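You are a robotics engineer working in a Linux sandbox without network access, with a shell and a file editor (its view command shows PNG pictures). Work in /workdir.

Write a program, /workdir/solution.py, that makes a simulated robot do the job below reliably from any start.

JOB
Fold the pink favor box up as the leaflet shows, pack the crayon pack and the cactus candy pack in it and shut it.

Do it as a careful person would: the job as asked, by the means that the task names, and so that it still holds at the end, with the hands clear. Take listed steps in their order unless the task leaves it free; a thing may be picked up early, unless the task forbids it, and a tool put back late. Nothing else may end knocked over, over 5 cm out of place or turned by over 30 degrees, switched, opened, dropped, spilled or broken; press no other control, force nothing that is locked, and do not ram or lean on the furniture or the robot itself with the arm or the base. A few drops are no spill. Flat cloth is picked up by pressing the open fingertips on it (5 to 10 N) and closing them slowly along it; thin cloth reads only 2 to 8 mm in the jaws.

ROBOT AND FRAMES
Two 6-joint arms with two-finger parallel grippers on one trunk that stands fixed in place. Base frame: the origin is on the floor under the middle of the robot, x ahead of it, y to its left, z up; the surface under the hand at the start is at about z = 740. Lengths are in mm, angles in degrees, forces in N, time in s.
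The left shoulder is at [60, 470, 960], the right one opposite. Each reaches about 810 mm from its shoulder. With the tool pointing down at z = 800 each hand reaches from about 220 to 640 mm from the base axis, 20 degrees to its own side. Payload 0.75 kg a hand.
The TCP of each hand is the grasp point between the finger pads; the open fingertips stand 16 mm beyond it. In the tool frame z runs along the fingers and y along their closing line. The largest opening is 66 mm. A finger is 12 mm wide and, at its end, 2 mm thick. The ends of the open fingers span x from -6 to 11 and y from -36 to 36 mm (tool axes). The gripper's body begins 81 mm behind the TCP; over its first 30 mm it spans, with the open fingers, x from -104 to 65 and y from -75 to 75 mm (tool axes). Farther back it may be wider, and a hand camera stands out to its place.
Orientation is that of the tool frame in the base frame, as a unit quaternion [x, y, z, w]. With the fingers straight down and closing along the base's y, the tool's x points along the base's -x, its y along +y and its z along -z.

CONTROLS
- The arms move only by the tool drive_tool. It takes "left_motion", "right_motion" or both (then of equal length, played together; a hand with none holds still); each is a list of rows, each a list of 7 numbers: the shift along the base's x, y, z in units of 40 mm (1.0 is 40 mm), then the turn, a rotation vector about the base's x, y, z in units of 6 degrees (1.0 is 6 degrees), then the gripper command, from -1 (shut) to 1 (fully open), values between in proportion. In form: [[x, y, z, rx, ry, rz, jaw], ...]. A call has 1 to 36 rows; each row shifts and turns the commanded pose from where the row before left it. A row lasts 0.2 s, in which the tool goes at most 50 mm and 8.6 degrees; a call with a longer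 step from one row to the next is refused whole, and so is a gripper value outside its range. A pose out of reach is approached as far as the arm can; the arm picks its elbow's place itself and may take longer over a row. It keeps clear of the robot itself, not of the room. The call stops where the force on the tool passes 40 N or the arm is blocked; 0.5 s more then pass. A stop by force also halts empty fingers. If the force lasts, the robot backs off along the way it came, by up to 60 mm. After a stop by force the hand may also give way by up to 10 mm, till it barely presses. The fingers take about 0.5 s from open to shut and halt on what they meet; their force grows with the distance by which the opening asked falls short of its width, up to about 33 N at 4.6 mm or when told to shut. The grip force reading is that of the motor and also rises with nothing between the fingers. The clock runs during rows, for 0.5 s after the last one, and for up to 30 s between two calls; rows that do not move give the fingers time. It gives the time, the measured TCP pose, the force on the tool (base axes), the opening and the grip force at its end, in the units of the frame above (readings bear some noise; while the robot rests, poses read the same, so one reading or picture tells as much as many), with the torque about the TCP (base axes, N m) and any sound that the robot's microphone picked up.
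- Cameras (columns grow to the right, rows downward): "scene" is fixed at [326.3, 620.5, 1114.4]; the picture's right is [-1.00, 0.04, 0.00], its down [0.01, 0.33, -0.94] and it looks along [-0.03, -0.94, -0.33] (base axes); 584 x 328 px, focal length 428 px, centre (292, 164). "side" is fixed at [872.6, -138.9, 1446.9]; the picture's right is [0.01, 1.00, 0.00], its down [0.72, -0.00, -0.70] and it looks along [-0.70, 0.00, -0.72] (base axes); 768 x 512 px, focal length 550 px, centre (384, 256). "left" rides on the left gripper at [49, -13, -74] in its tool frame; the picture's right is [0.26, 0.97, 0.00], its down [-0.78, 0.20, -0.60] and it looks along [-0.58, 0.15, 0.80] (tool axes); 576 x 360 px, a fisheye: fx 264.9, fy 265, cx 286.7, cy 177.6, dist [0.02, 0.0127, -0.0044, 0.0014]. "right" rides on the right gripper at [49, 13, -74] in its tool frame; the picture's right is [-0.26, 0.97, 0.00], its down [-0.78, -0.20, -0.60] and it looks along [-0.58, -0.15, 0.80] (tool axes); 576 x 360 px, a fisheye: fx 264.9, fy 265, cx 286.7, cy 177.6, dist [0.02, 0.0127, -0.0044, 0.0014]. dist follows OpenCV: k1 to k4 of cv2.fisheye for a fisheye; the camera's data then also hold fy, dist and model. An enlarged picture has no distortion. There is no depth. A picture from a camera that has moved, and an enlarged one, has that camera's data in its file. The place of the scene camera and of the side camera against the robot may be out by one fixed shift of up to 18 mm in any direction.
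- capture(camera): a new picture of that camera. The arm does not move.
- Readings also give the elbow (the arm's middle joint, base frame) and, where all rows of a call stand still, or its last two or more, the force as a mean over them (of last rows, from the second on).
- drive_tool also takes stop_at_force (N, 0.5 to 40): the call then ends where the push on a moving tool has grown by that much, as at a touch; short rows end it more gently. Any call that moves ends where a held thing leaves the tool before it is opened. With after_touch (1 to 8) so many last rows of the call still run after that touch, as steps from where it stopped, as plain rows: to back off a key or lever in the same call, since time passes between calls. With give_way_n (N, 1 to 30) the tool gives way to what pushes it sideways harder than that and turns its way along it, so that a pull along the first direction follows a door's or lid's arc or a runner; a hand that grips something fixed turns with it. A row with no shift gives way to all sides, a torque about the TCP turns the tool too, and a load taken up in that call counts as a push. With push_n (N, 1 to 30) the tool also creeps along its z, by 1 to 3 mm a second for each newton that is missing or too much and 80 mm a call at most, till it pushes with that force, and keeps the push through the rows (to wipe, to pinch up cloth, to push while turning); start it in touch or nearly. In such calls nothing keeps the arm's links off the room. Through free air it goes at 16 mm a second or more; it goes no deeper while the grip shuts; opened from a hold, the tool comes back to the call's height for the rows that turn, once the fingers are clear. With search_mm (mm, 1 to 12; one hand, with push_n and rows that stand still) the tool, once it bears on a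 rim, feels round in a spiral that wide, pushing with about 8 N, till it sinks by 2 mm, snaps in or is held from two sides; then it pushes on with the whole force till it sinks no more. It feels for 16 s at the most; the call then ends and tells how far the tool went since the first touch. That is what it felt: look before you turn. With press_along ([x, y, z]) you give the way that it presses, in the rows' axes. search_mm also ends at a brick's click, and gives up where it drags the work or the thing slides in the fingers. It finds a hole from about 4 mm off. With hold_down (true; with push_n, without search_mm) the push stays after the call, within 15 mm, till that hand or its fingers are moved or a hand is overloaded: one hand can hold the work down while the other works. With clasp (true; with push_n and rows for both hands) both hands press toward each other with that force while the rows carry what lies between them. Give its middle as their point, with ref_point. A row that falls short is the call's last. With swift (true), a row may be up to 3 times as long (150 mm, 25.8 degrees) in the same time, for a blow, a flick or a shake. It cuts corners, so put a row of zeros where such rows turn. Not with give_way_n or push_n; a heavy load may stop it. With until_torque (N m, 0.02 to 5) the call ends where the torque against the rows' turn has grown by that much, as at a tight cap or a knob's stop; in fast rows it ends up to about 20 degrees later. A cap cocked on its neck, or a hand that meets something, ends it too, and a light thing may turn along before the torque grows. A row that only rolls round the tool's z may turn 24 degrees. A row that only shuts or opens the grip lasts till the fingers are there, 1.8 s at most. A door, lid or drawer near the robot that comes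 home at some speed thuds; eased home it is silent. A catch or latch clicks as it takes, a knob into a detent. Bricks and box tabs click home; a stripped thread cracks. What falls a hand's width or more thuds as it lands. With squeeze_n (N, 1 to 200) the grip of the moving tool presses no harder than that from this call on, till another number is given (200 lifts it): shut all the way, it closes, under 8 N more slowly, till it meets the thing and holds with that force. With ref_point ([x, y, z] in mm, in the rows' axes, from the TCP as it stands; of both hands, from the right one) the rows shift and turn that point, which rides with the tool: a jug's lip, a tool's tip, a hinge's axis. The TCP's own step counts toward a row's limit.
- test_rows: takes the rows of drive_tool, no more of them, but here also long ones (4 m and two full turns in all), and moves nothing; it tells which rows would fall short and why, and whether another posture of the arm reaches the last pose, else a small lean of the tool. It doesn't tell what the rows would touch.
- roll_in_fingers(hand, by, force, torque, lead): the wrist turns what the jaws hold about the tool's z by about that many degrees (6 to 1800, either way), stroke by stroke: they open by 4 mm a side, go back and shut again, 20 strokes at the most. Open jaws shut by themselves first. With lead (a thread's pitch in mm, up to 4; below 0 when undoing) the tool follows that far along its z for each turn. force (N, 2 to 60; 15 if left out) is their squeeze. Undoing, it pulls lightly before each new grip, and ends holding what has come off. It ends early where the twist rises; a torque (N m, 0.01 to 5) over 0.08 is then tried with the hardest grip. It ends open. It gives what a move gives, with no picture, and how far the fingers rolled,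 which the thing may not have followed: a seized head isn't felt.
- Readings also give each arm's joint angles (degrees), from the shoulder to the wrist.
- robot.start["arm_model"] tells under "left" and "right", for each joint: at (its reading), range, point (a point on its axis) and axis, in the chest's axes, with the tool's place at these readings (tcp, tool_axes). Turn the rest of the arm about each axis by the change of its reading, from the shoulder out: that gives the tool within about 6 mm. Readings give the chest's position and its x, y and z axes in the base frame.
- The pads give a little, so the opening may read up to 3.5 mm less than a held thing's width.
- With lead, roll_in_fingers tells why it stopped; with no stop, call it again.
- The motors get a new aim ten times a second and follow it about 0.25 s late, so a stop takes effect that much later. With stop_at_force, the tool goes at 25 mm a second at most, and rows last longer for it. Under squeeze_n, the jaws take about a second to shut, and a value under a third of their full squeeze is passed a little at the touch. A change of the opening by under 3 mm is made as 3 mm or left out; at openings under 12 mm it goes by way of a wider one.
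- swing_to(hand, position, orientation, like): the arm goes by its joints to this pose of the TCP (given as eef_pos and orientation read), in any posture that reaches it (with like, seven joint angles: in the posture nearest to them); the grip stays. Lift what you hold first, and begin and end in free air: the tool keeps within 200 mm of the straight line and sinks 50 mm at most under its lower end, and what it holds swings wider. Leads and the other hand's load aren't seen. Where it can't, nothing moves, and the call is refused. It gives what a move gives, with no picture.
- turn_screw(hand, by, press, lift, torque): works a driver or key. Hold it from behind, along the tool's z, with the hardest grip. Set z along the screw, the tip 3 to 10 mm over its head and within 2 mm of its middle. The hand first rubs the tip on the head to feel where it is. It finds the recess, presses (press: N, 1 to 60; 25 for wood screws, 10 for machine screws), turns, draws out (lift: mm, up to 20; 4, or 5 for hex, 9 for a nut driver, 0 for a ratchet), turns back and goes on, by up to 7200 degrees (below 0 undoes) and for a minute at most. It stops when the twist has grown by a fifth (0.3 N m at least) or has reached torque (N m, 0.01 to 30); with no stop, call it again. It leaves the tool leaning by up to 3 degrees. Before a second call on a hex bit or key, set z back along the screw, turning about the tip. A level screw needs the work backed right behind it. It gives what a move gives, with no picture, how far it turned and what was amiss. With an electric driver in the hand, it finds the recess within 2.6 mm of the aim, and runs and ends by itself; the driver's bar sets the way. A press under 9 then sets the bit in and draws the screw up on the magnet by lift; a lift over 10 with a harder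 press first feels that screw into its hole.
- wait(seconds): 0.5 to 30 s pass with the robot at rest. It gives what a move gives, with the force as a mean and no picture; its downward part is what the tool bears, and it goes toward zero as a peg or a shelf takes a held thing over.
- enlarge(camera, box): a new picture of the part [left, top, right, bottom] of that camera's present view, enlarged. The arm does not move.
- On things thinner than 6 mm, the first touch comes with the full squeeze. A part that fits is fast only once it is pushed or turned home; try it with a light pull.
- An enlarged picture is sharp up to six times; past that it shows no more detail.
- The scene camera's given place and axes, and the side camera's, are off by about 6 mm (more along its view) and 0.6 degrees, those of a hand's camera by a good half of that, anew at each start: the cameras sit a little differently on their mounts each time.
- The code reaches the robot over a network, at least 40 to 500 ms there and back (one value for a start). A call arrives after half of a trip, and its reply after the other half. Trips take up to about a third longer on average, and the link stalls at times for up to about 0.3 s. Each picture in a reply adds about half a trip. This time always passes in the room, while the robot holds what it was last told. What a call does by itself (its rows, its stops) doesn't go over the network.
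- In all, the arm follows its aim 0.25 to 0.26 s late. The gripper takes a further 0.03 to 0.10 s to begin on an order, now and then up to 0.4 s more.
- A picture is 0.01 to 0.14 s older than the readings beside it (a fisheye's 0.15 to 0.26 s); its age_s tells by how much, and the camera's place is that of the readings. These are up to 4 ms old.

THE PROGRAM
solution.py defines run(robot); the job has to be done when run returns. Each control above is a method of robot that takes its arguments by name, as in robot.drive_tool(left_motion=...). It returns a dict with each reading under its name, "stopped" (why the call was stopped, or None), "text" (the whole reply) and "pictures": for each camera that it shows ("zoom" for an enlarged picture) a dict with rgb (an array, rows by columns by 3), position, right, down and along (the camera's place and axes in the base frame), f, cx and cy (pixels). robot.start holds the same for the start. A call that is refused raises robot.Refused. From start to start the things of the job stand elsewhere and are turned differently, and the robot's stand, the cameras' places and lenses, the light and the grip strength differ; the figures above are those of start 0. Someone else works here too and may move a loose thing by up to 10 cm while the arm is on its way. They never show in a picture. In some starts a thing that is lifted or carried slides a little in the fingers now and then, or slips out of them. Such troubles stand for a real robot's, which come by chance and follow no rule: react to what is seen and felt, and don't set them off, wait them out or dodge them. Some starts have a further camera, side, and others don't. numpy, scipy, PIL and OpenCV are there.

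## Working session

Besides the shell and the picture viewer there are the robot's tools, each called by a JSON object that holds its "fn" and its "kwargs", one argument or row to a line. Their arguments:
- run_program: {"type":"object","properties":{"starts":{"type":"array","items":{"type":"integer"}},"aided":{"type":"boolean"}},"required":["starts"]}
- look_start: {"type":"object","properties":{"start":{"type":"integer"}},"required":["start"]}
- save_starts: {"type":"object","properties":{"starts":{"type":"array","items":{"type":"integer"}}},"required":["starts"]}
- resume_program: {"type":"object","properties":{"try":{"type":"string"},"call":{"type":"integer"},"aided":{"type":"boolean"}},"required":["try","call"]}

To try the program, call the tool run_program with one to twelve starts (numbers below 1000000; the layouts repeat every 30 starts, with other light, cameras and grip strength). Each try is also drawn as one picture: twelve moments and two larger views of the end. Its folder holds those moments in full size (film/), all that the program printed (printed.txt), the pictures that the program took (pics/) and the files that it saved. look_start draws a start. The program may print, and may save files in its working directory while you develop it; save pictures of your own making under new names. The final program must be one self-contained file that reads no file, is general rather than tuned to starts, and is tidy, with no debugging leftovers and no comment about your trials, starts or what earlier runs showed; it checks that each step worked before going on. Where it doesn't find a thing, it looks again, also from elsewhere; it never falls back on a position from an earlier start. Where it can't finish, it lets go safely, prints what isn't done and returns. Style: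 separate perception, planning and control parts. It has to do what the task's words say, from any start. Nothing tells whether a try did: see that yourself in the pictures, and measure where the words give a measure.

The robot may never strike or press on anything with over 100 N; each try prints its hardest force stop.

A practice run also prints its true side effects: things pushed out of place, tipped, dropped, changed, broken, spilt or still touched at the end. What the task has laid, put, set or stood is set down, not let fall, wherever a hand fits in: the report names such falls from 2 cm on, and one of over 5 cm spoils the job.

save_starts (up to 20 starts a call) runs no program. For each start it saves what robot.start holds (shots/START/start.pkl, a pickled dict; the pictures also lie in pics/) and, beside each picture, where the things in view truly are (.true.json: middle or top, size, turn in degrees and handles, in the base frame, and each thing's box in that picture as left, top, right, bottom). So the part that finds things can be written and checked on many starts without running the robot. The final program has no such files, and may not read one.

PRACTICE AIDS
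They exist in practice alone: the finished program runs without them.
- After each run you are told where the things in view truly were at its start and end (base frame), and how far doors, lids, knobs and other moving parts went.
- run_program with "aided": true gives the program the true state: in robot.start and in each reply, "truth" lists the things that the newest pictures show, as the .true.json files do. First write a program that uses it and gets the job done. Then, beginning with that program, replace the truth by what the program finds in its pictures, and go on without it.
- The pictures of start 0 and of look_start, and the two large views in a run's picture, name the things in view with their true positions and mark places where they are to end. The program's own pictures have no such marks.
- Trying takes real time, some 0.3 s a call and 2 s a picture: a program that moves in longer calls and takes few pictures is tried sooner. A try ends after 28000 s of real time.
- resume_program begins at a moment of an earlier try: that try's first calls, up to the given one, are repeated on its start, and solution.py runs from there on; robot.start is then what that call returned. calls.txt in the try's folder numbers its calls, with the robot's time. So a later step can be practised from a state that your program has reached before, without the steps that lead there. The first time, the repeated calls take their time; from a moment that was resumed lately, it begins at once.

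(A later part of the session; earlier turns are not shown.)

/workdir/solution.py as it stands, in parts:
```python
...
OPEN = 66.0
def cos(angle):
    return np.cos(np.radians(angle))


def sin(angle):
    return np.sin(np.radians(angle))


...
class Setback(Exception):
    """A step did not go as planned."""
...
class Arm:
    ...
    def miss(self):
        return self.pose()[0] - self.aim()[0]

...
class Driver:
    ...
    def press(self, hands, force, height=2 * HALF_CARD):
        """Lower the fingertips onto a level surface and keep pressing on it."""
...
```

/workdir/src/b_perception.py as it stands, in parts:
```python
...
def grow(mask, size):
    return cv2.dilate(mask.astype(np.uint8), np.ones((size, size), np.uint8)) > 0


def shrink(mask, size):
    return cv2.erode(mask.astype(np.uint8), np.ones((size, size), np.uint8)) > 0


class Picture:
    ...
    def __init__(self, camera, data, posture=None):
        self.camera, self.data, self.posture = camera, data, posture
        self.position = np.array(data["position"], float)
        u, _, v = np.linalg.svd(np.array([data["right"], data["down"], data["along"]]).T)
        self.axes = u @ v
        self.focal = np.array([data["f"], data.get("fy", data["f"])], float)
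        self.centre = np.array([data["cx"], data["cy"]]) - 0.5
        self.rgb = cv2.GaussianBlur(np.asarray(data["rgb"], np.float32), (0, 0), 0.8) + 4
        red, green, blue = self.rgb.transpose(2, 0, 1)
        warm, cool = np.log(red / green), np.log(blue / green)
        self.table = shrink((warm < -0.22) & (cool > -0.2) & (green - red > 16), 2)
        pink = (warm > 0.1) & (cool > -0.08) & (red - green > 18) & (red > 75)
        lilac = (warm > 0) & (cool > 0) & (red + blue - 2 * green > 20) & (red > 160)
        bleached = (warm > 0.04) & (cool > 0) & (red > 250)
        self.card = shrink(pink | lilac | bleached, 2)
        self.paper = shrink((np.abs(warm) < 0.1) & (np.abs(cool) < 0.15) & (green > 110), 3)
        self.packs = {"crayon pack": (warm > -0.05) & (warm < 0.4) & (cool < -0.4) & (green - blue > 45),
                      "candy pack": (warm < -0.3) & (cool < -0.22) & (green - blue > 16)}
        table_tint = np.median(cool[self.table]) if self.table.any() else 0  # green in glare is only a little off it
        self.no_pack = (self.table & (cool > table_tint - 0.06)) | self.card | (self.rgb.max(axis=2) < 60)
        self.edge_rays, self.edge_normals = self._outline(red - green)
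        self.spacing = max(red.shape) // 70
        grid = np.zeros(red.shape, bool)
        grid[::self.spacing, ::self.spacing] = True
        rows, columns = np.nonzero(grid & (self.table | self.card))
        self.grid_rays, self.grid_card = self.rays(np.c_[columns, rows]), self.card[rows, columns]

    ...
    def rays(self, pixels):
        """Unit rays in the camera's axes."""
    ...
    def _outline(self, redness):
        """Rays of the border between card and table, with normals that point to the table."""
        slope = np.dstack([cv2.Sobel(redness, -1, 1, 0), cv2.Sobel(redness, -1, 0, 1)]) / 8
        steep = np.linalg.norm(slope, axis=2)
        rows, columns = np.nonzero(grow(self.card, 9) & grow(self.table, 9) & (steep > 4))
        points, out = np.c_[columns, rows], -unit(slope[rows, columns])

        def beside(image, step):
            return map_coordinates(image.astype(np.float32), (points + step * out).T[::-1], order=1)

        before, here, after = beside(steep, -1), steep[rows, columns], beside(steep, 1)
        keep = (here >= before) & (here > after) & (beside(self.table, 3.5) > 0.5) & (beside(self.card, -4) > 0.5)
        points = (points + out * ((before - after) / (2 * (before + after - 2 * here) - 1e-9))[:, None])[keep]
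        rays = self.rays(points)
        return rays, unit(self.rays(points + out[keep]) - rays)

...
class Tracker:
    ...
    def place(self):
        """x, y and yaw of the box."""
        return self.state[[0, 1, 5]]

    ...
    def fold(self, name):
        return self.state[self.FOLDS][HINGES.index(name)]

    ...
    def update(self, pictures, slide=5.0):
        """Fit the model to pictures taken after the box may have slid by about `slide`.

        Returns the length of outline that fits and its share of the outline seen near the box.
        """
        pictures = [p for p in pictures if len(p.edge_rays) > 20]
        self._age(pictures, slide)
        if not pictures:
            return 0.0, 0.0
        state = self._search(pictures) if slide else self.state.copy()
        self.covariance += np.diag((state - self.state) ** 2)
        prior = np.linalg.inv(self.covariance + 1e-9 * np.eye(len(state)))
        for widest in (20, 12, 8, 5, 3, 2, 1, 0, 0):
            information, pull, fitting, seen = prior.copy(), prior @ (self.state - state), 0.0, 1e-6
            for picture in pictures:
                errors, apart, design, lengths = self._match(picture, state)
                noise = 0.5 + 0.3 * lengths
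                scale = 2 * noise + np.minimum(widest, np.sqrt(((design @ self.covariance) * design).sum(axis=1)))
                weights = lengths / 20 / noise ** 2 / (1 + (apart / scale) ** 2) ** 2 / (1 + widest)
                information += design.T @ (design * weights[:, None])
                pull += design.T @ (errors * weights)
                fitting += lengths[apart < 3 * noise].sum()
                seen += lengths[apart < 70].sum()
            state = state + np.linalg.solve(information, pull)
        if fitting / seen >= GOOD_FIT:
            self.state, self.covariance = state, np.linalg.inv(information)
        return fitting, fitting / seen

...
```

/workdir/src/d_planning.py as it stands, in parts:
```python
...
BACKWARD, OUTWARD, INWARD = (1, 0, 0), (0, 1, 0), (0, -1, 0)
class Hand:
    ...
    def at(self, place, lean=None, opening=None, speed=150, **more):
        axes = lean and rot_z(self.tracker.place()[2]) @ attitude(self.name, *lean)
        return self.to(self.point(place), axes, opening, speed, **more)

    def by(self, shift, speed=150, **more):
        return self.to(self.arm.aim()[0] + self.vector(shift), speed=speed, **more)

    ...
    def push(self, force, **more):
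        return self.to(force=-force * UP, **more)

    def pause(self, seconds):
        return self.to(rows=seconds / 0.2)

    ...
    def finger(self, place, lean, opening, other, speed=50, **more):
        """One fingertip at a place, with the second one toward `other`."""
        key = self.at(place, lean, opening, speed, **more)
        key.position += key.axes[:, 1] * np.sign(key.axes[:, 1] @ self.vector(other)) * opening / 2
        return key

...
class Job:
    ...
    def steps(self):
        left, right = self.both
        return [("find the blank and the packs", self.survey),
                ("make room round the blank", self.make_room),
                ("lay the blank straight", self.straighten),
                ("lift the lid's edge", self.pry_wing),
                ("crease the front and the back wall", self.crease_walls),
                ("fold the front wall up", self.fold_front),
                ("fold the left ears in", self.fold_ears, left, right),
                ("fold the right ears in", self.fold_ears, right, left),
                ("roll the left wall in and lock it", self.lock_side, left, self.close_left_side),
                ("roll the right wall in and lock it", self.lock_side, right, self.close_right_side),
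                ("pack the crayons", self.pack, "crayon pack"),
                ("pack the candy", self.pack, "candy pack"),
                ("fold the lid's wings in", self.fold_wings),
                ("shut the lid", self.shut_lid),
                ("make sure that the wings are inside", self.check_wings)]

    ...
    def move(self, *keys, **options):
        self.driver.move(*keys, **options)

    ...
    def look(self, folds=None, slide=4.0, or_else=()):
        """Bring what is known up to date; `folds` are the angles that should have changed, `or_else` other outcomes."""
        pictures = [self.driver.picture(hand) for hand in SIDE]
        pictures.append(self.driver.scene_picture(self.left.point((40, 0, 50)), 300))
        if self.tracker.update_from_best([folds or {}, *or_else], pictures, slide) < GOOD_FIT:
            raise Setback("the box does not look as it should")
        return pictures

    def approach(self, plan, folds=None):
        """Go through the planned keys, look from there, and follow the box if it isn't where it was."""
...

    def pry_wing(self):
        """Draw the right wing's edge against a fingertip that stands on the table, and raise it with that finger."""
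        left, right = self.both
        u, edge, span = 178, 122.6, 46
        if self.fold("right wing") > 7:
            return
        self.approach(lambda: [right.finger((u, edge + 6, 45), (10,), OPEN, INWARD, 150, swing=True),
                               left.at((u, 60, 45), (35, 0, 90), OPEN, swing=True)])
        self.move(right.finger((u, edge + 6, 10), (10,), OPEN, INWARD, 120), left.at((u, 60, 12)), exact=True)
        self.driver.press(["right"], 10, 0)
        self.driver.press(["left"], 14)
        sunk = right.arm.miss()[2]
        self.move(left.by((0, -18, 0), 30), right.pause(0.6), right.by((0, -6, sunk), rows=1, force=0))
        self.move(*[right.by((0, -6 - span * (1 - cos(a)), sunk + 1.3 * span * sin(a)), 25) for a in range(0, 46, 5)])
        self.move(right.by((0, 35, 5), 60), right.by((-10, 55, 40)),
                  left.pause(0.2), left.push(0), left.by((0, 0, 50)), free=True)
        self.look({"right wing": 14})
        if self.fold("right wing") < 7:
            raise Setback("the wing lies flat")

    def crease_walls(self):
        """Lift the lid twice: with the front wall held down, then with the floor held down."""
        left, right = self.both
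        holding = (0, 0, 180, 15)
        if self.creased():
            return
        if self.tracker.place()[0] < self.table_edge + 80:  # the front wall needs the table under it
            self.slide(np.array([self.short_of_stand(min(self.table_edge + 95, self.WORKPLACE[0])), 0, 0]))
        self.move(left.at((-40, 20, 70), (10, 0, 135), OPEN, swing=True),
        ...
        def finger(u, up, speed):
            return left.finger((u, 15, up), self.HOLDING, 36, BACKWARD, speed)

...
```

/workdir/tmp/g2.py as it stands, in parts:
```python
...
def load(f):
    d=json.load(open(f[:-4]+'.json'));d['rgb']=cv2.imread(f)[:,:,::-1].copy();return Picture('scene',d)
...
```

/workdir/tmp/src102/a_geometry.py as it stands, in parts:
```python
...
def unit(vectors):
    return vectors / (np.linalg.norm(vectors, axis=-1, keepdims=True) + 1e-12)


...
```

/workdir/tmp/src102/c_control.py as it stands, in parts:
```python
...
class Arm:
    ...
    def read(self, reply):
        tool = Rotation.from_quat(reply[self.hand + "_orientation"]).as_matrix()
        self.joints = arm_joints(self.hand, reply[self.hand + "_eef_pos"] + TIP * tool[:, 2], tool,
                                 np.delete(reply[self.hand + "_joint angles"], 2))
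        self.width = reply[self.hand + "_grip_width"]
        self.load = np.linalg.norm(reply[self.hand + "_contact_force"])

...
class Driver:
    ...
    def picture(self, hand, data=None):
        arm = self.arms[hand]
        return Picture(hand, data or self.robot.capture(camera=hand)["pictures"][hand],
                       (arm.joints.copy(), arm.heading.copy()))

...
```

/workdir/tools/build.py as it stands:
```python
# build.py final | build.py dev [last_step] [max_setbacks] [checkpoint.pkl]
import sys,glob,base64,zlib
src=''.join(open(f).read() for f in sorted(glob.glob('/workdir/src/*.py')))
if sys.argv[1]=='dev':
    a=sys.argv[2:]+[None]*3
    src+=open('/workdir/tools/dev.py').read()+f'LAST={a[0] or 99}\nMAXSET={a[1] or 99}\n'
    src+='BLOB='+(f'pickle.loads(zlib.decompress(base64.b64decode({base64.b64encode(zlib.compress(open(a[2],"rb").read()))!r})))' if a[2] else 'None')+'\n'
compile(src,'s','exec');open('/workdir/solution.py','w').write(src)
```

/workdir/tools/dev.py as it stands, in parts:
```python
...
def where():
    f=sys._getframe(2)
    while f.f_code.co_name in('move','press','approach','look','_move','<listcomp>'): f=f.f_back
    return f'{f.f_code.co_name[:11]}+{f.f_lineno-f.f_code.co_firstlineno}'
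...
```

View /workdir/tmp/m.png

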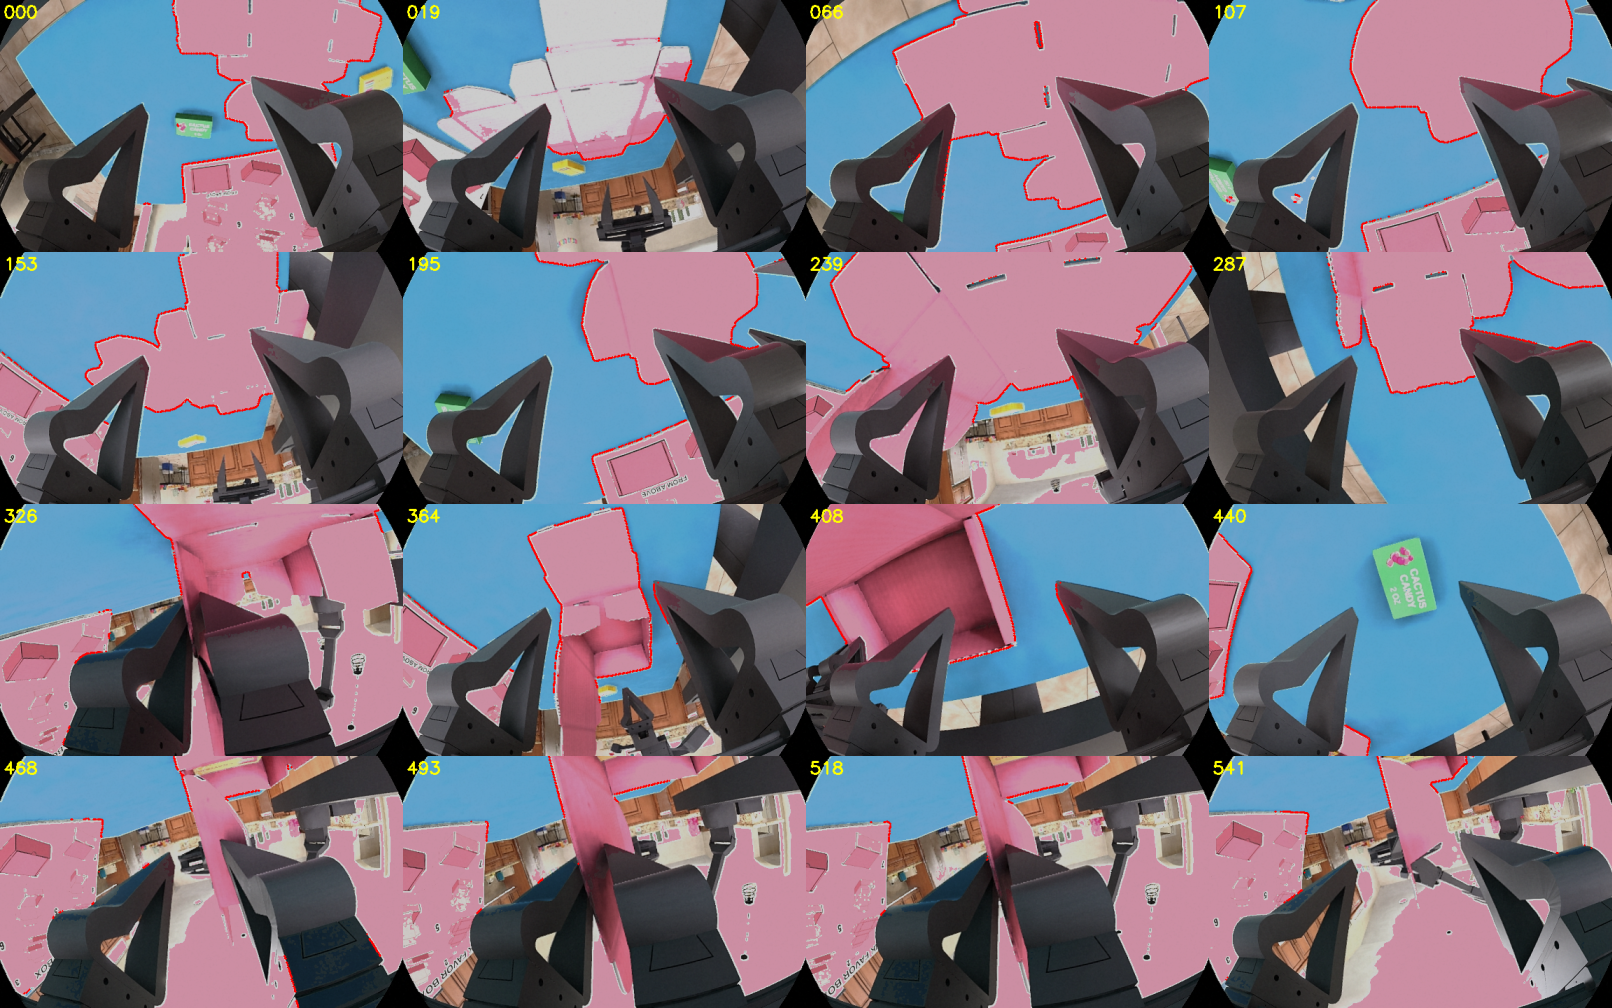

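```bash
cd /workdir && cp src/b_perception.py tmp/b_before.py && python3 - <<'E'
p='src/b_perception.py';s=open(p).read()
for old,new in (
("""        self.table = shrink((warm < -0.22) & (cool > -0.2) & (green - red > 16), 2)
""","""        cyan = (cool > -0.2) & (green - red > 16)
        overexposed = np.count_nonzero(cyan & (green > 210)) > 0.3 * np.count_nonzero(cyan)
        self.table = shrink(cyan & ((warm < -0.22) | (overexposed & (green > 250))), 2)
"""),
("""        self.card = shrink(pink | lilac | bleached, 2)
""","""        self.card = shrink(pink | lilac | bleached, 2)
        self.maybe_card = shrink(pink | lilac | bleached | (overexposed & (red > 250) & (blue > 250)), 2)
"""),
("self.edge_rays, self.edge_normals = self._outline","self.edge_rays, self.edge_normals, self.edge_sure = self._outline"),
('''"""Rays of the border between card and table, with normals that point to the table."""''',
 '''"""Rays of the border between card and table, normals that point to the table, and where it surely is card."""'''),
("np.nonzero(grow(self.card, 9) & grow(self.table, 9) & (steep > 4))","np.nonzero(grow(self.maybe_card, 9) & grow(self.table, 9) & (steep > 4))"),
("""        keep = (here >= before) & (here > after) & (beside(self.table, 3.5) > 0.5) & (beside(self.card, -4) > 0.5)
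""","""        between = (beside(self.table, 3.5) > 0.5) & (beside(self.maybe_card, -4) > 0.5)
        keep, sure = between & (here >= before) & (here > after), beside(self.card, -4) > 0.5
"""),
("return rays, unit(self.rays(points + out[keep]) - rays)","return rays, unit(self.rays(points + out[keep]) - rays), sure[keep]"),
("seen += lengths[apart < 70].sum()","seen += lengths[apart < np.where(picture.edge_sure, 70, 3 * noise)].sum()"),
):
    assert old in s,old;s=s.replace(old,new)
open(p,'w').write(s)
E
cat > tmp/h4.py <<'E'
import os,glob,pickle,sys
os.environ['OMP_NUM_THREADS']='1'
import cv2,numpy as np
np.set_printoptions(precision=1,suppress=True,linewidth=200)
def mod(f):
    ns={};exec(open('src/a_geometry.py').read()+open(f).read(),ns);return ns
A,B=mod('tmp/b_before.py'),mod('src/b_perception.py')
E=pickle.load(open('tmp/expo.pkl','rb'))
fs=sorted({f for f,c,g,w,p in E if g>200 and f.endswith('.pkl')})
print(len(fs));import random;random.seed(0)
fs=[f for f in fs if '104_' in f]+random.sample([f for f in fs if '104_' not in f],90)
n=0
for f in fs:
    o=[]
    for M in (A,B):
        r=pickle.load(open(f,'rb'));tk=M['Tracker']();tk.__dict__.update(r['before'])
        pics=[M['Picture'](c,dict(d,rgb=cv2.imdecode(d['png'],1)),p) for c,d,p in r['pics']]
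        a,k=r['args']
        try: fit=tk.update(pics,*a,**k)
        except Exception as e: fit=(0,0)
        tf=r['truth'][1];err=np.array([abs(tk.fold(x)-tf[x]) for x in tf]+[0])
        o.append((fit,tk.place()-r['truth'][0],err.max(),tk.state))
    if np.abs(o[0][3]-o[1][3]).max()>0.7 or abs(o[0][0][1]-o[1][0][1])>0.03:
        print(f[5:],*[f'| {x[0][0]:.0f}/{x[0][1]:.2f} {x[1]} fold {x[2]:.0f}' for x in o])
    else: n+=1
print('same',n)
E
python3 tmp/h4.py; awk 'length>120' src/*.py
```

```text
172
104_start3608/look002.pkl | 1582/0.98 [ 7.5 -0.1  1. ] fold 0 | 2426/0.99 [ 2.9 -4.   1.1] fold 0
104_start3608/look006.pkl | 2005/0.98 [2.1 1.2 1.3] fold 0 | 2596/0.98 [ 1.3 -1.9  1.2] fold 0
104_start3608/look010.pkl | 1697/0.97 [2.  4.  1.3] fold 0 | 2365/0.98 [1.6 1.5 1.2] fold 0
104_start3608/look014.pkl | 1545/0.98 [3.1 6.2 1.2] fold 0 | 2328/0.99 [-0.1  2.7  0.7] fold 0
104_start3608/look018.pkl | 2041/0.97 [1.6 4.  1.1] fold 0 | 2387/0.98 [1.2 3.2 1. ] fold 0
104_start3608/look022.pkl | 1761/0.98 [1.6 4.4 1.1] fold 0 | 2547/0.98 [1.1 3.3 1. ] fold 0
104_start3608/look043.pkl | 1659/0.97 [1.1 4.2 1.1] fold 0 | 2219/0.98 [-0.2  2.7  0.9] fold 0
104_start3608/look053.pkl | 1440/0.97 [0.8 3.9 0.5] fold 0 | 1989/0.97 [0.5 3.4 0.5] fold 0
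104_start3608/look061.pkl | 1376/0.98 [0.3 4.7 0.8] fold 0 | 1936/0.97 [0.  4.2 0.7] fold 0
104_start3608/look065.pkl | 1147/0.97 [0.6 4.3 0.7] fold 0 | 1544/0.98 [-1.4  3.1  0.5] fold 0
104_start3608/look076.pkl | 1167/0.97 [0.9 3.7 0.4] fold 0 | 1614/0.98 [-0.8  2.5  0.2] fold 0
104_start3608/look083.pkl | 1479/0.98 [0.8 3.8 0.5] fold 1 | 2258/0.98 [0.5 3.2 0.5] fold 1
104_start3608/look087.pkl | 1077/0.97 [1.  3.3 0.4] fold 1 | 1475/0.98 [-1.3  1.9  0.2] fold 1
104_start3608/look098.pkl | 1135/0.97 [1.8 4.2 1.2] fold 2 | 1576/0.98 [0.1 3.  1.1] fold 2
104_start3608/look105.pkl | 1528/0.98 [1.6 3.7 1.3] fold 1 | 2254/0.98 [1.3 3.1 1.2] fold 1
104_start3608/look109.pkl | 1077/0.98 [1.8 3.4 1.2] fold 1 | 1476/0.98 [-0.5  1.9  0.9] fold 1
104_start3608/look121.pkl | 1018/0.98 [1.9 3.8 0.4] fold 1 | 1460/0.98 [-0.3  2.5  0.2] fold 1
066_start40/look329.pkl | 825/0.99 [3.6 1.9 0.9] fold 4 | 961/0.99 [3.6 1.6 0.9] fold 4
066_start40/look340.pkl | 983/0.99 [3.  1.7 0.8] fold 4 | 1056/0.99 [3.3 1.5 0.9] fold 4
066_start41/look232.pkl | 732/0.99 [-3.  -5.9 -1.2] fold 27 | 765/0.99 [-2.9 -6.3 -1.2] fold 27
063_start13/look345.pkl | 934/0.95 [-1.6  1.4  1.2] fold 16 | 955/0.95 [-1.6  0.9  1.1] fold 16
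067_start43/look289.pkl | 644/0.98 [-1.   5.4  0.7] fold 4 | 872/0.98 [-0.9  4.5  0.6] fold 4
same 85
```

```bash
cd /workdir && python3 - <<'E'
p='src/d_planning.py';s=open(p).read()
old=s[s.index('    def pry_wing(self):'):s.index('    def crease_walls(self):')]
new='''    def lift_edge(self):
        """Pry the right wing up; if that fails, the fingertip may have landed on the card, and is set farther out."""
        for gap in (6, 10):
            if self.fold("right wing") < 7:
                self.pry_wing(gap)
        if self.fold("right wing") < 7:
            raise Setback("the wing lies flat")

    def pry_wing(self, gap):
        """Draw the right wing's edge against a fingertip that stands on the table, and raise it with that finger."""
        left, right = self.both
        u, edge, span = 178, 122.6, 46
        self.approach(lambda: [right.finger((u, edge + gap, 45), (10,), OPEN, INWARD, 150, swing=True),
                               left.at((u, 60, 45), (35, 0, 90), OPEN, swing=True)])
        self.move(right.finger((u, edge + gap, 10), (10,), OPEN, INWARD, 120), left.at((u, 60, 12)), exact=True)
        self.driver.press(["right"], 10, 0)
        self.driver.press(["left"], 14)
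        sunk = right.arm.miss()[2]
        self.move(left.by((0, -12 - gap, 0), 30), right.pause(0.6), right.by((0, -6, sunk), rows=1, force=0))
        self.move(*[right.by((0, -6 - span * (1 - cos(a)), sunk + 1.3 * span * sin(a)), 25) for a in range(0, 46, 5)])
        self.move(right.by((0, 35, 5), 60), right.by((-10, 55, 40)),
                  left.pause(0.2), left.push(0), left.by((0, 0, 50)), free=True)
        self.look({"right wing": 14})

'''
s=s.replace(old,new).replace('''("lift the lid's edge", self.pry_wing)''','''("lift the lid's edge", self.lift_edge)''')
open(p,'w').write(s)
E
python3 tools/build.py dev 3 2 && sed -i 's/for gap in (6, 10):/for gap in (10, 6):/' solution.py && grep -c "gap in (10, 6)" solution.py; awk 'length>120' src/*.py
```

```text
1
```

{"fn": "run_program", "kwargs": {
  "starts": [3608,3604,15,5],
  "aided": true
}}

```text
start 3608: the program ran to its end; ended at 423 s after 200 calls; force stops 0; side effects: none; picture: runs/105_start3608/film.png
truly, at the start (base frame, mm): pink favor box middle [369.0, 68.0, 741.0], turned -102.0 degrees; crayon pack middle [511.0, 283.0, 749.0], turned 101.0 degrees; pink favor box inside top [373.0, 68.0, 743.0], turned -102.0 degrees; cactus candy pack middle [537.0, -167.0, 750.0], turned 69.0 degrees; pink favor box left inner wall middle [405.0, 242.0, 741.0], turned to 0.0 degrees (shut 90.0, open 0.0); pink favor box right wall top middle [339.0, -75.0, 741.0], turned to 0.0 degrees (shut 90.0, open 0.0); pink favor box right inner wall middle [333.0, -105.0, 741.0], turned to 0.0 degrees (shut 90.0, open 0.0); pink favor box left wall top middle [399.0, 212.0, 741.0], turned to 0.0 degrees (shut 90.0, open 0.0); pink favor box right outer wall middle [345.0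, -45.0, 741.0], turned to -0.0 degrees (shut 90.0, open 0.0); pink favor box left outer wall middle [392.0, 182.0, 741.0], turned to -0.0 degrees (shut 90.0, open 0.0); pink favor box right back ear middle [427.0, -56.0, 741.0], turned to 0.0 degrees (shut 90.0, open 0.0); pink favor box right front ear middle [265.0, -22.0, 741.0], turned to -0.0 degrees (shut 90.0, open 0.0); pink favor box left front ear middle [310.0, 193.0, 741.0], turned to -0.0 degrees (shut 90.0, open 0.0); pink favor box left back ear middle [472.0, 159.0, 741.0], turned to 0.0 degrees (shut 90.0, open 0.0); pink favor box right lid wing middle [513.0, -61.0, 741.0], turned to 0.0 degrees (shut 90.0, open 0.0); pink favor box back wall middle [451.0, 51.0, 741.0], turned to -0.0 degrees (shut 90.0, open 0.0)
truly, at the end (base frame, mm): pink favor box middle [369.0, 68.0, 741.0], turned -102.0 degrees; crayon pack middle [499.0, 386.0, 749.0], turned 30.0 degrees; pink favor box inside top [373.0, 68.0, 743.0], turned -102.0 degrees; cactus candy pack middle [473.0, -288.0, 750.0], turned 70.0 degrees; pink favor box left inner wall middle [405.0, 242.0, 741.0], turned to 0.0 degrees (shut 90.0, open 0.0); pink favor box left wall top middle [399.0, 212.0, 741.0], turned to 0.0 degrees (shut 90.0, open 0.0); pink favor box left front ear middle [310.0, 193.0, 741.0], turned to -0.0 degrees (shut 90.0, open 0.0); pink favor box left outer wall middle [392.0, 182.0, 741.0], turned to -0.0 degrees (shut 90.0, open 0.0); pink favor box left back ear middle [472.0, 159.0, 741.0], turned to 0.0 degrees (shut 90.0, open 0.0); pink favor box front wall middle [287.0, 85.0, 741.0], turned to 0.0 degrees (shut 90.0, open 0.0); pink favor box back wall middle [451.0, 51.0, 741.0], turned to -0.0 degrees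 (shut 90.0, open 0.0); pink favor box left lid wing middle [553.0, 129.0, 741.0], turned to 0.0 degrees (shut 90.0, open 0.0); pink favor box lid middle [532.0, 34.0, 741.0], turned to -0.0 degrees (shut 90.0, open 0.0); pink favor box right front ear middle [265.0, -22.0, 741.0], turned to -0.0 degrees (shut 90.0, open 0.0); pink favor box right inner wall middle [333.0, -105.0, 741.0], turned to 0.0 degrees (shut 90.0, open 0.0); pink favor box right outer wall middle [345.0, -45.0, 741.0], turned to -0.0 degrees (shut 90.0, open 0.0)
truly, parts that move: pink favor box left inner wall turns from 90 (shut) to 0 (open) degrees: 0 at the start, 0 to 0 on the way, 0 at the end; pink favor box right wall top turns from 90 (shut) to 0 (open) degrees: 0 at the start, 0 to 0 on the way, 0 at the end; pink favor box right inner wall turns from 90 (shut) to 0 (open) degrees: 0 at the start, 0 to 0 on the way, 0 at the end; pink favor box left wall top turns from 90 (shut) to 0 (open) degrees: 0 at the start, 0 to 0 on the way, 0 at the end; pink favor box right outer wall turns from 90 (shut) to 0 (open) degrees: -0 at the start, -0 to -0 on the way, -0 at the end; pink favor box left outer wall turns from 90 (shut) to 0 (open) degrees: -0 at the start, -0 to -0 on the way, -0 at the end; pink favor box right back ear turns from 90 (shut) to 0 (open) degrees: 0 at the start, 0 to 0 on the way, 0 at the end; pink favor box right front ear turns from 90 (shut) to 0 (open) degrees: -0 at the start, -0 to -0 on the way, -0 at the end
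1 make_room the candy pack could not be made out
1 make_room the candy pack could not be made out
1 make_room the candy pack could not be made out

start 3604: the program ran to its end; ended at 132 s after 70 calls; force stops 0; side effects: none; picture: runs/105_start3604/film.png
truly, at the start (base frame, mm): pink favor box middle [334.0, -37.0, 741.0], turned -116.0 degrees; crayon pack middle [536.0, 320.0, 749.0], turned -110.0 degrees; pink favor box inside top [337.0, -38.0, 743.0], turned -116.0 degrees; cactus candy pack middle [477.0, -335.0, 750.0], turned 61.0 degrees; pink favor box right back ear middle [361.0, -171.0, 741.0], turned to 0.0 degrees (shut 90.0, open 0.0); pink favor box right outer wall middle [283.0, -141.0, 741.0], turned to -0.0 degrees (shut 90.0, open 0.0); pink favor box right wall top middle [270.0, -169.0, 741.0], turned to 0.0 degrees (shut 90.0, open 0.0); pink favor box right inner wall middle [257.0, -196.0, 741.0], turned to 0.0 degrees (shut 90.0, open 0.0); pink favor box back wall middle [409.0, -73.0, 741.0], turned to -0.0 degrees (shut 90.0, open 0.0); pink favor box right lid wing middle [443.0, -197.0, 741.0], turned to 0.0 degrees (shut 90.0, open 0.0); pink favor box right front ear middle [212.0, -100.0, 741.0], turned to -0.0 degrees (shut 90.0, open 0.0); pink favor box lid middle [484.0, -109.0, 741.0], turned to -0.0 degrees (shut 90.0, open 0.0); pink favor box front wall middle [258.0, -1.0, 741.0], turned to 0.0 degrees (shut 90.0, open 0.0); pink favor box left front ear middle [306.0, 98.0, 741.0], turned to -0.0 degrees (shut 90.0, open 0.0); pink favor box left inner wall middle [410.0, 123.0, 741.0], turned to 0.0 degrees (shut 90.0, open 0.0); pink favor box left wall top middle [397.0, 96.0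, 741.0], turned to 0.0 degrees (shut 90.0, open 0.0)
truly, at the end (base frame, mm): pink favor box middle [332.0, -10.0, 742.0], turned -93.0 degrees; crayon pack middle [499.0, 381.0, 749.0], turned -149.0 degrees; pink favor box inside top [336.0, -10.0, 743.0], turned -93.0 degrees; cactus candy pack middle [503.0, -384.0, 750.0], turned -30.0 degrees; pink favor box left lid wing middle [505.0, 77.0, 742.0], turned to 0.1 degrees (shut 90.0, open 0.0); pink favor box lid middle [498.0, -19.0, 741.0], turned to 0.0 degrees (shut 90.0, open 0.0); pink favor box right lid wing middle [494.0, -115.0, 748.0], turned to 20.4 degrees (shut 90.0, open 0.0); pink favor box tuck flap middle [577.0, -24.0, 742.0], turned to 0.1 degrees (shut 90.0, open 0.0); pink favor box left back ear middle [421.0, 95.0, 742.0], turned to 0.1 degrees (shut 90.0, open 0.0); pink favor box back wall middle [416.0, -15.0, 742.0], turned to -0.0 degrees (shut 90.0, open 0.0); pink favor box right back ear middle [408.0, -124.0, 742.0], turned to 0.1 degrees (shut 90.0, open 0.0); pink favor box left outer wall middle [339.0, 106.0, 742.0], turned to 0.0 degrees (shut 90.0, open 0.0); pink favor box right outer wall middle [325.0, -126.0, 742.0], turned to 0.0 degrees (shut 90.0, open 0.0); pink favor box right wall top middle [324.0, -157.0, 742.0], turned to 0.1 degrees (shut 90.0, open 0.0); pink favor box right inner wall middle [322.0, -187.0, 742.0], turned to -0.0 degrees (shut 90.0, open 0.0); pink favor box left wall top middle [340.0, 137.0, 742.0], turned to 0.1 degrees (shut 90.0, open 0.0)
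truly, parts that move: pink favor box right back ear turns from 90 (shut) to 0 (open) degrees: 0 at the start, 0 to 0.1 on the way, 0.1 at the end; pink favor box right outer wall turns from 90 (shut) to 0 (open) degrees: -0 at the start, -0 to -0 on the way, 0 at the end; pink favor box right wall top turns from 90 (shut) to 0 (open) degrees: 0 at the start, 0 to 0.1 on the way, 0.1 at the end; pink favor box right inner wall turns from 90 (shut) to 0 (open) degrees: 0 at the start, 0 to 0 on the way, -0 at the end; pink favor box back wall turns from 90 (shut) to 0 (open) degrees: -0 at the start, -0 to -0 on the way, -0 at the end; pink favor box right lid wing turns from 90 (shut) to 0 (open) degrees: 0 at the start, 0 to 47.2 on the way, 20.4 at the end; pink favor box right front ear turns from 90 (shut) to 0 (open) degrees: -0 at the start, -0 to -0 on the way, 0 at the end; pink favor box lid turns from 90 (shut) to 0 (open) degrees: -0 at the start, -0 to -0 on the way, 0 at the end

start 15: the program ran to its end; ended at 137 s after 100 calls; force stops 0; side effects: none; picture: runs/105_start15/film.png
truly, at the start (base frame, mm): pink favor box middle [387.0, 31.0, 741.0], turned -64.0 degrees; crayon pack middle [362.0, 348.0, 749.0], turned 52.0 degrees; pink favor box inside top [391.0, 32.0, 743.0], turned -64.0 degrees; cactus candy pack middle [468.0, -226.0, 750.0], turned 151.0 degrees; pink favor box left back ear middle [414.0, 165.0, 741.0], turned to 0.0 degrees (shut 90.0, open 0.0); pink favor box left inner wall middle [311.0, 190.0, 741.0], turned to 0.0 degrees (shut 90.0, open 0.0); pink favor box left wall top middle [324.0, 163.0, 741.0], turned to 0.0 degrees (shut 90.0, open 0.0); pink favor box left outer wall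 middle [337.0, 135.0, 741.0], turned to -0.0 degrees (shut 90.0, open 0.0); pink favor box right front ear middle [360.0, -104.0, 741.0], turned to -0.0 degrees (shut 90.0, open 0.0); pink favor box left lid wing middle [496.0, 191.0, 741.0], turned to 0.0 degrees (shut 90.0, open 0.0); pink favor box right outer wall middle [437.0, -74.0, 741.0], turned to -0.0 degrees (shut 90.0, open 0.0); pink favor box front wall middle [312.0, -6.0, 741.0], turned to 0.0 degrees (shut 90.0, open 0.0); pink favor box right wall top middle [451.0, -102.0, 741.0], turned to 0.0 degrees (shut 90.0, open 0.0); pink favor box left front ear middle [265.0, 94.0, 741.0], turned to -0.0 degrees (shut 90.0, open 0.0); pink favor box right inner wall middle [464.0, -129.0, 741.0], turned to 0.0 degrees (shut 90.0, open 0.0); pink favor box back wall middle [463.0, 67.0, 741.0], turned to -0.0 degrees (shut 90.0, open 0.0)
truly, at the end (base frame, mm): pink favor box middle [333.0, -20.0, 742.0], turned -83.0 degrees; crayon pack middle [488.0, 395.0, 749.0], turned 30.0 degrees; pink favor box inside top [337.0, -20.0, 743.0], turned -83.0 degrees; cactus candy pack middle [504.0, -377.0, 750.0], turned 151.0 degrees; pink favor box left lid wing middle [488.0, 96.0, 742.0], turned to 0.1 degrees (shut 90.0, open 0.0); pink favor box lid middle [498.0, 0.0, 741.0], turned to 0.0 degrees (shut 90.0, open 0.0); pink favor box right lid wing middle [511.0, -96.0, 744.0], turned to 8.5 degrees (shut 90.0, open 0.0); pink favor box tuck flap middle [576.0, 9.0, 742.0], turned to 0.1 degrees (shut 90.0, open 0.0); pink favor box left back ear middle [402.0, 99.0, 742.0], turned to 0.1 degrees (shut 90.0, open 0.0); pink favor box right back ear middle [428.0, -119.0, 742.0], turned to 0.0 degrees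 (shut 90.0, open 0.0); pink favor box back wall middle [416.0, -10.0, 742.0], turned to -0.0 degrees (shut 90.0, open 0.0); pink favor box right outer wall middle [347.0, -135.0, 742.0], turned to 0.0 degrees (shut 90.0, open 0.0); pink favor box right wall top middle [350.0, -166.0, 742.0], turned to 0.1 degrees (shut 90.0, open 0.0); pink favor box left outer wall middle [319.0, 95.0, 742.0], turned to 0.0 degrees (shut 90.0, open 0.0); pink favor box right inner wall middle [354.0, -196.0, 742.0], turned to -0.0 degrees (shut 90.0, open 0.0); pink favor box left wall top middle [315.0, 126.0, 742.0], turned to 0.2 degrees (shut 90.0, open 0.0)
truly, parts that move: pink favor box left back ear turns from 90 (shut) to 0 (open) degrees: 0 at the start, 0 to 0.1 on the way, 0.1 at the end; pink favor box left inner wall turns from 90 (shut) to 0 (open) degrees: 0 at the start, 0 to 0 on the way, -0 at the end; pink favor box left wall top turns from 90 (shut) to 0 (open) degrees: 0 at the start, 0 to 0.2 on the way, 0.2 at the end; pink favor box left outer wall turns from 90 (shut) to 0 (open) degrees: -0 at the start, -0 to -0 on the way, 0 at the end; pink favor box right front ear turns from 90 (shut) to 0 (open) degrees: -0 at the start, -0 to -0 on the way, 0 at the end; pink favor box left lid wing turns from 90 (shut) to 0 (open) degrees: 0 at the start, 0 to 0.1 on the way, 0.1 at the end; pink favor box right outer wall turns from 90 (shut) to 0 (open) degrees: -0 at the start, -0 to -0 on the way, 0 at the end; pink favor box front wall turns from 90 (shut) to 0 (open) degrees: 0 at the start, 0 to 0 on the way, 0 at the end

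start 5: the program ran to its end; ended at 130 s after 90 calls; force stops 0; side effects: none; picture: runs/105_start5/film.png
truly, at the start (base frame, mm): pink favor box middle [315.0, -23.0, 741.0], turned -70.0 degrees; crayon pack middle [329.0, 336.0, 749.0], turned 74.0 degrees; pink favor box inside top [319.0, -21.0, 743.0], turned -70.0 degrees; cactus candy pack middle [297.0, -321.0, 750.0], turned 70.0 degrees; pink favor box right outer wall middle [355.0, -132.0, 741.0], turned to -0.0 degrees (shut 90.0, open 0.0); pink favor box right wall top middle [366.0, -161.0, 741.0], turned to 0.0 degrees (shut 90.0, open 0.0); pink favor box right front ear middle [275.0, -154.0, 741.0], turned to -0.0 degrees (shut 90.0, open 0.0); pink favor box right inner wall middle [376.0, -189.0, 741.0], turned to 0.0 degrees (shut 90.0, open 0.0); pink favor box right back ear middle [430.0, -97.0, 741.0], turned to 0.0 degrees (shut 90.0, open 0.0); pink favor box front wall middle [236.0, -51.0, 741.0], turned to 0.0 degrees (shut 90.0, open 0.0); pink favor box back wall middle [394.0, 6.0, 741.0], turned to -0.0 degrees (shut 90.0, open 0.0); pink favor box left back ear middle [355.0, 109.0, 741.0], turned to 0.0 degrees (shut 90.0, open 0.0); pink favor box left outer wall middle [275.0, 86.0, 741.0], turned to -0.0 degrees (shut 90.0, open 0.0); pink favor box left wall top middle [265.0, 115.0, 741.0], turned to 0.0 degrees (shut 90.0, open 0.0); pink favor box left inner wall middle [254.0, 144.0, 741.0], turned to 0.0 degrees (shut 90.0, open 0.0); pink favor box right lid wing middle [506.0, -56.0, 741.0], turned to 0.0 degrees (shut 90.0, open 0.0)
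truly, at the end (base frame, mm): pink favor box middle [324.0, -20.0, 742.0], turned -85.0 degrees; crayon pack middle [499.0, 388.0, 749.0], turned 30.0 degrees; pink favor box inside top [328.0, -20.0, 743.0], turned -85.0 degrees; cactus candy pack middle [506.0, -383.0, 750.0], turned 150.0 degrees; pink favor box left lid wing middle [483.0, 90.0, 742.0], turned to 0.1 degrees (shut 90.0, open 0.0); pink favor box lid middle [490.0, -7.0, 742.0], turned to 0.0 degrees (shut 90.0, open 0.0); pink favor box right lid wing middle [499.0, -103.0, 749.0], turned to 21.8 degrees (shut 90.0, open 0.0); pink favor box tuck flap middle [568.0, -1.0, 742.0], turned to 0.1 degrees (shut 90.0, open 0.0); pink favor box left back ear middle [398.0, 95.0, 742.0], turned to 0.1 degrees (shut 90.0, open 0.0); pink favor box back wall middle [408.0, -14.0, 742.0], turned to -0.0 degrees (shut 90.0, open 0.0); pink favor box right back ear middle [415.0, -123.0, 742.0], turned to 0.0 degrees (shut 90.0, open 0.0); pink favor box right outer wall middle [333.0, -136.0, 742.0], turned to 0.0 degrees (shut 90.0, open 0.0); pink favor box left outer wall middle [315.0, 95.0, 742.0], turned to 0.0 degrees (shut 90.0, open 0.0); pink favor box right wall top middle [336.0, -167.0, 742.0], turned to 0.1 degrees (shut 90.0, open 0.0); pink favor box right inner wall middle [338.0, -197.0, 742.0], turned to -0.0 degrees (shut 90.0, open 0.0); pink favor box left wall top middle [312.0, 126.0, 742.0], turned to 0.1 degrees (shut 90.0, open 0.0)
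truly, parts that move: pink favor box right outer wall turns from 90 (shut) to 0 (open) degrees: -0 at the start, -0 to -0 on the way, 0 at the end; pink favor box right wall top turns from 90 (shut) to 0 (open) degrees: 0 at the start, 0 to 0.1 on the way, 0.1 at the end; pink favor box right front ear turns from 90 (shut) to 0 (open) degrees: -0 at the start, -0 to -0 on the way, 0 at the end; pink favor box right inner wall turns from 90 (shut) to 0 (open) degrees: 0 at the start, 0 to 0 on the way, -0 at the end; pink favor box right back ear turns from 90 (shut) to 0 (open) degrees: 0 at the start, 0 to 0 on the way, 0 at the end; pink favor box front wall turns from 90 (shut) to 0 (open) degrees: 0 at the start, 0 to 0 on the way, 0 at the end; pink favor box back wall turns from 90 (shut) to 0 (open) degrees: -0 at the start, -0 to -0 on the way, -0 at the end; pink favor box left back ear turns from 90 (shut) to 0 (open) degrees: 0 at the start, 0 to 0.1 on the way, 0.1 at the end
```

```bash
cd /workdir; sed -n '/== 1 make_room/,$p' runs/105_start3608/log.txt | grep -v LOOK | cut -c1-120 | head -40; for s in 15 5; do sed -n '/== 3 /,$p' runs/105_start$s/log.txt | grep -E "pry_wing\+(6|7|10|11|12) " | cut -c1-130; echo; done; python3 - <<'E'
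import cv2,glob,numpy as np,os
fs=sorted(glob.glob('runs/105_start3608/pics/*_right.png'))
fs=[f for f in fs if 36<=int(f.split('/')[-1][:3])][:12]
ims=[]
for f in fs:
    im=cv2.imread(f);cv2.putText(im,f.split('/')[-1][:3],(5,25),0,0.8,(0,0,255),2);ims.append(cv2.resize(im,None,fx=.7,fy=.7,interpolation=cv2.INTER_AREA))
while len(ims)%4: ims.append(ims[0]*0)
cv2.imwrite('tmp/m.png',np.vstack([np.hstack(ims[i:i+4]) for i in range(0,len(ims),4)]))
E
```

```text
== 1 make_room call 22 t=22 real=38
#23 pick+29 l 89,252,104 e-3,-1,-3 | 
#25 pick+29 l 93,240,37 e-2,0,0 | 
#27 pick+36 l 93,239,5 e-1,-1,-2 w45.5/8 | cra=507,282,749,101,0
#28 make_room+11 l 66,335,20 e-2,-2,-2 w45.5/9 | cra=498,384,764,30,1
#29 make_room+13 l 66,338,6 e-2,0,0 | cra=499,386,749,30,0
#30 make_room+14 l -48,184,117 e0,0,2 | 
#32 draw_out+7 r 215,203,31 e3,3,-1 | 
#33 draw_out+8 r 213,203,16 e1,4,-4 | 
#34 draw_out+8 r 213,203,16 e1,4,0 | 
#35 draw_out+9 r 188,266,16 e-2,0,0 | cac=501,-225,750,70,0
#36 draw_out+10 r 185,270,79 e-3,4,-6 | 
#37 search+6 r 113,383,242 e1,0,2 | 
#40 draw_out+7 r 173,264,26 e-3,2,-5 | 
#41 draw_out+8 r 175,263,22 e-1,1,0 | cac=503,-224,750,70,0
#42 draw_out+9 r 159,329,23 e-1,-1,0 | cac=474,-288,750,70,0
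#43 draw_out+10 r 156,331,89 e-3,2,-3 | 
#44 search+6 r 111,384,240 e-2,1,0 | 
#46 pick+29 r 155,373,97 e-1,0,-1 | 
#48 search+6 r 111,385,239 e-2,1,-1 | 
#50 pick+29 r 153,393,92 e-2,1,-2 | 
#52 search+6 r 110,386,237 e-2,2,-3 | 
#54 pick+29 r 150,412,87 e-1,0,-1 | 
#56 search+6 r 111,386,238 e-2,2,-2 | 
#58 search+6 r 53,395,241 e0,0,1 | 
#60 pick+29 r 156,436,80 e-6,1,-3 | 
#62 search+6 r 111,385,237 e-1,2,-3 | 
#64 pick+29 r 156,374,97 e-2,-1,-1 | 
#66 search+6 r 112,386,238 e0,2,-2 | 
#68 pick+29 r 155,393,93 e-1,0,-1 | 
#70 search+6 r 111,386,238 e-2,3,-2 | 
#72 pick+29 r 150,411,88 e-1,-1,0 | 
#74 search+6 r 111,386,238 e-2,2,-2 | 
#76 pick+29 r 148,431,82 e-1,-1,-1 | 
#78 search+6 r 111,386,238 e-1,3,-2 | 
#80 pick+29 r 156,374,98 e-1,0,-1 | 
#82 search+6 r 110,386,239 e-2,2,-1 | 
#84 pick+29 r 153,395,93 e-1,1,0 | 
  SETBACK the candy pack could not be made out
#86 withdraw+8 l -48,183,124 e0,-2,9 | 
#77 pry_wing+6 l 181,60,12 e3,0,0 r 177,101,11 e-2,1,-5 | 
#78 pry_wing+7 r 177,101,5 e-2,1,-1 F3,-3,20 | 
#80 pry_wing+10 l 186,49,9 e8,11,3 F-11,14,21 r 179,100,5 e0,6,0 F-20,17,12 | box=325,-2,4
#81 pry_wing+11 r 178,76,37 e-1,2,-8 | box=328,-6,6
#82 pry_wing+12 l 177,41,50 e-1,3,-6 r 166,129,78 e-3,0,-7 | box=327,-10,6
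#92 pry_wing+6 l 181,60,13 e3,0,1 r 178,96,15 e0,0,0 | 
#93 pry_wing+7 r 177,97,4 e-1,1,-1 | 
#95 pry_wing+10 l 185,52,9 e7,11,3 F-12,15,21 r 179,96,4 e1,6,0 F-18,15,6 | box=330,-15,6
#96 pry_wing+11 r 179,71,42 e1,0,-3 | rw=8 box=333,-18,7
#97 pry_wing+12 l 178,43,51 e0,1,-4 r 167,125,81 e-1,-1,-4 | box=333,-20,7

#66 pry_wing+6 l 176,60,11 e-2,0,-1 r 179,100,16 e1,0,1 | 
#67 pry_wing+7 r 176,101,6 e-2,1,0 | 
#69 pry_wing+10 l 183,51,7 e5,13,1 F-9,14,20 r 177,99,6 e-1,5,0 F-17,13,8 | box=318,-3,3
#70 pry_wing+11 r 175,77,39 e-3,3,-9 | box=320,-7,4
#71 pry_wing+12 l 171,42,46 e-7,4,-10 r 168,131,82 e0,1,-6 | box=319,-10,4
#82 pry_wing+6 l 178,61,10 e1,0,-2 r 176,97,13 e-1,0,-3 | 
#83 pry_wing+7 r 177,97,6 e0,0,0 | 
#85 pry_wing+10 l 182,52,8 e5,10,3 F-12,16,20 r 178,96,6 e1,6,0 F-19,16,9 | box=323,-16,4
#86 pry_wing+11 r 182,80,42 e5,9,-6 | rw=51 box=324,-18,5
#87 pry_wing+12 l 177,44,52 e0,2,-4 r 166,126,85 e-1,0,-3 | rw=22 box=324,-20,5
```

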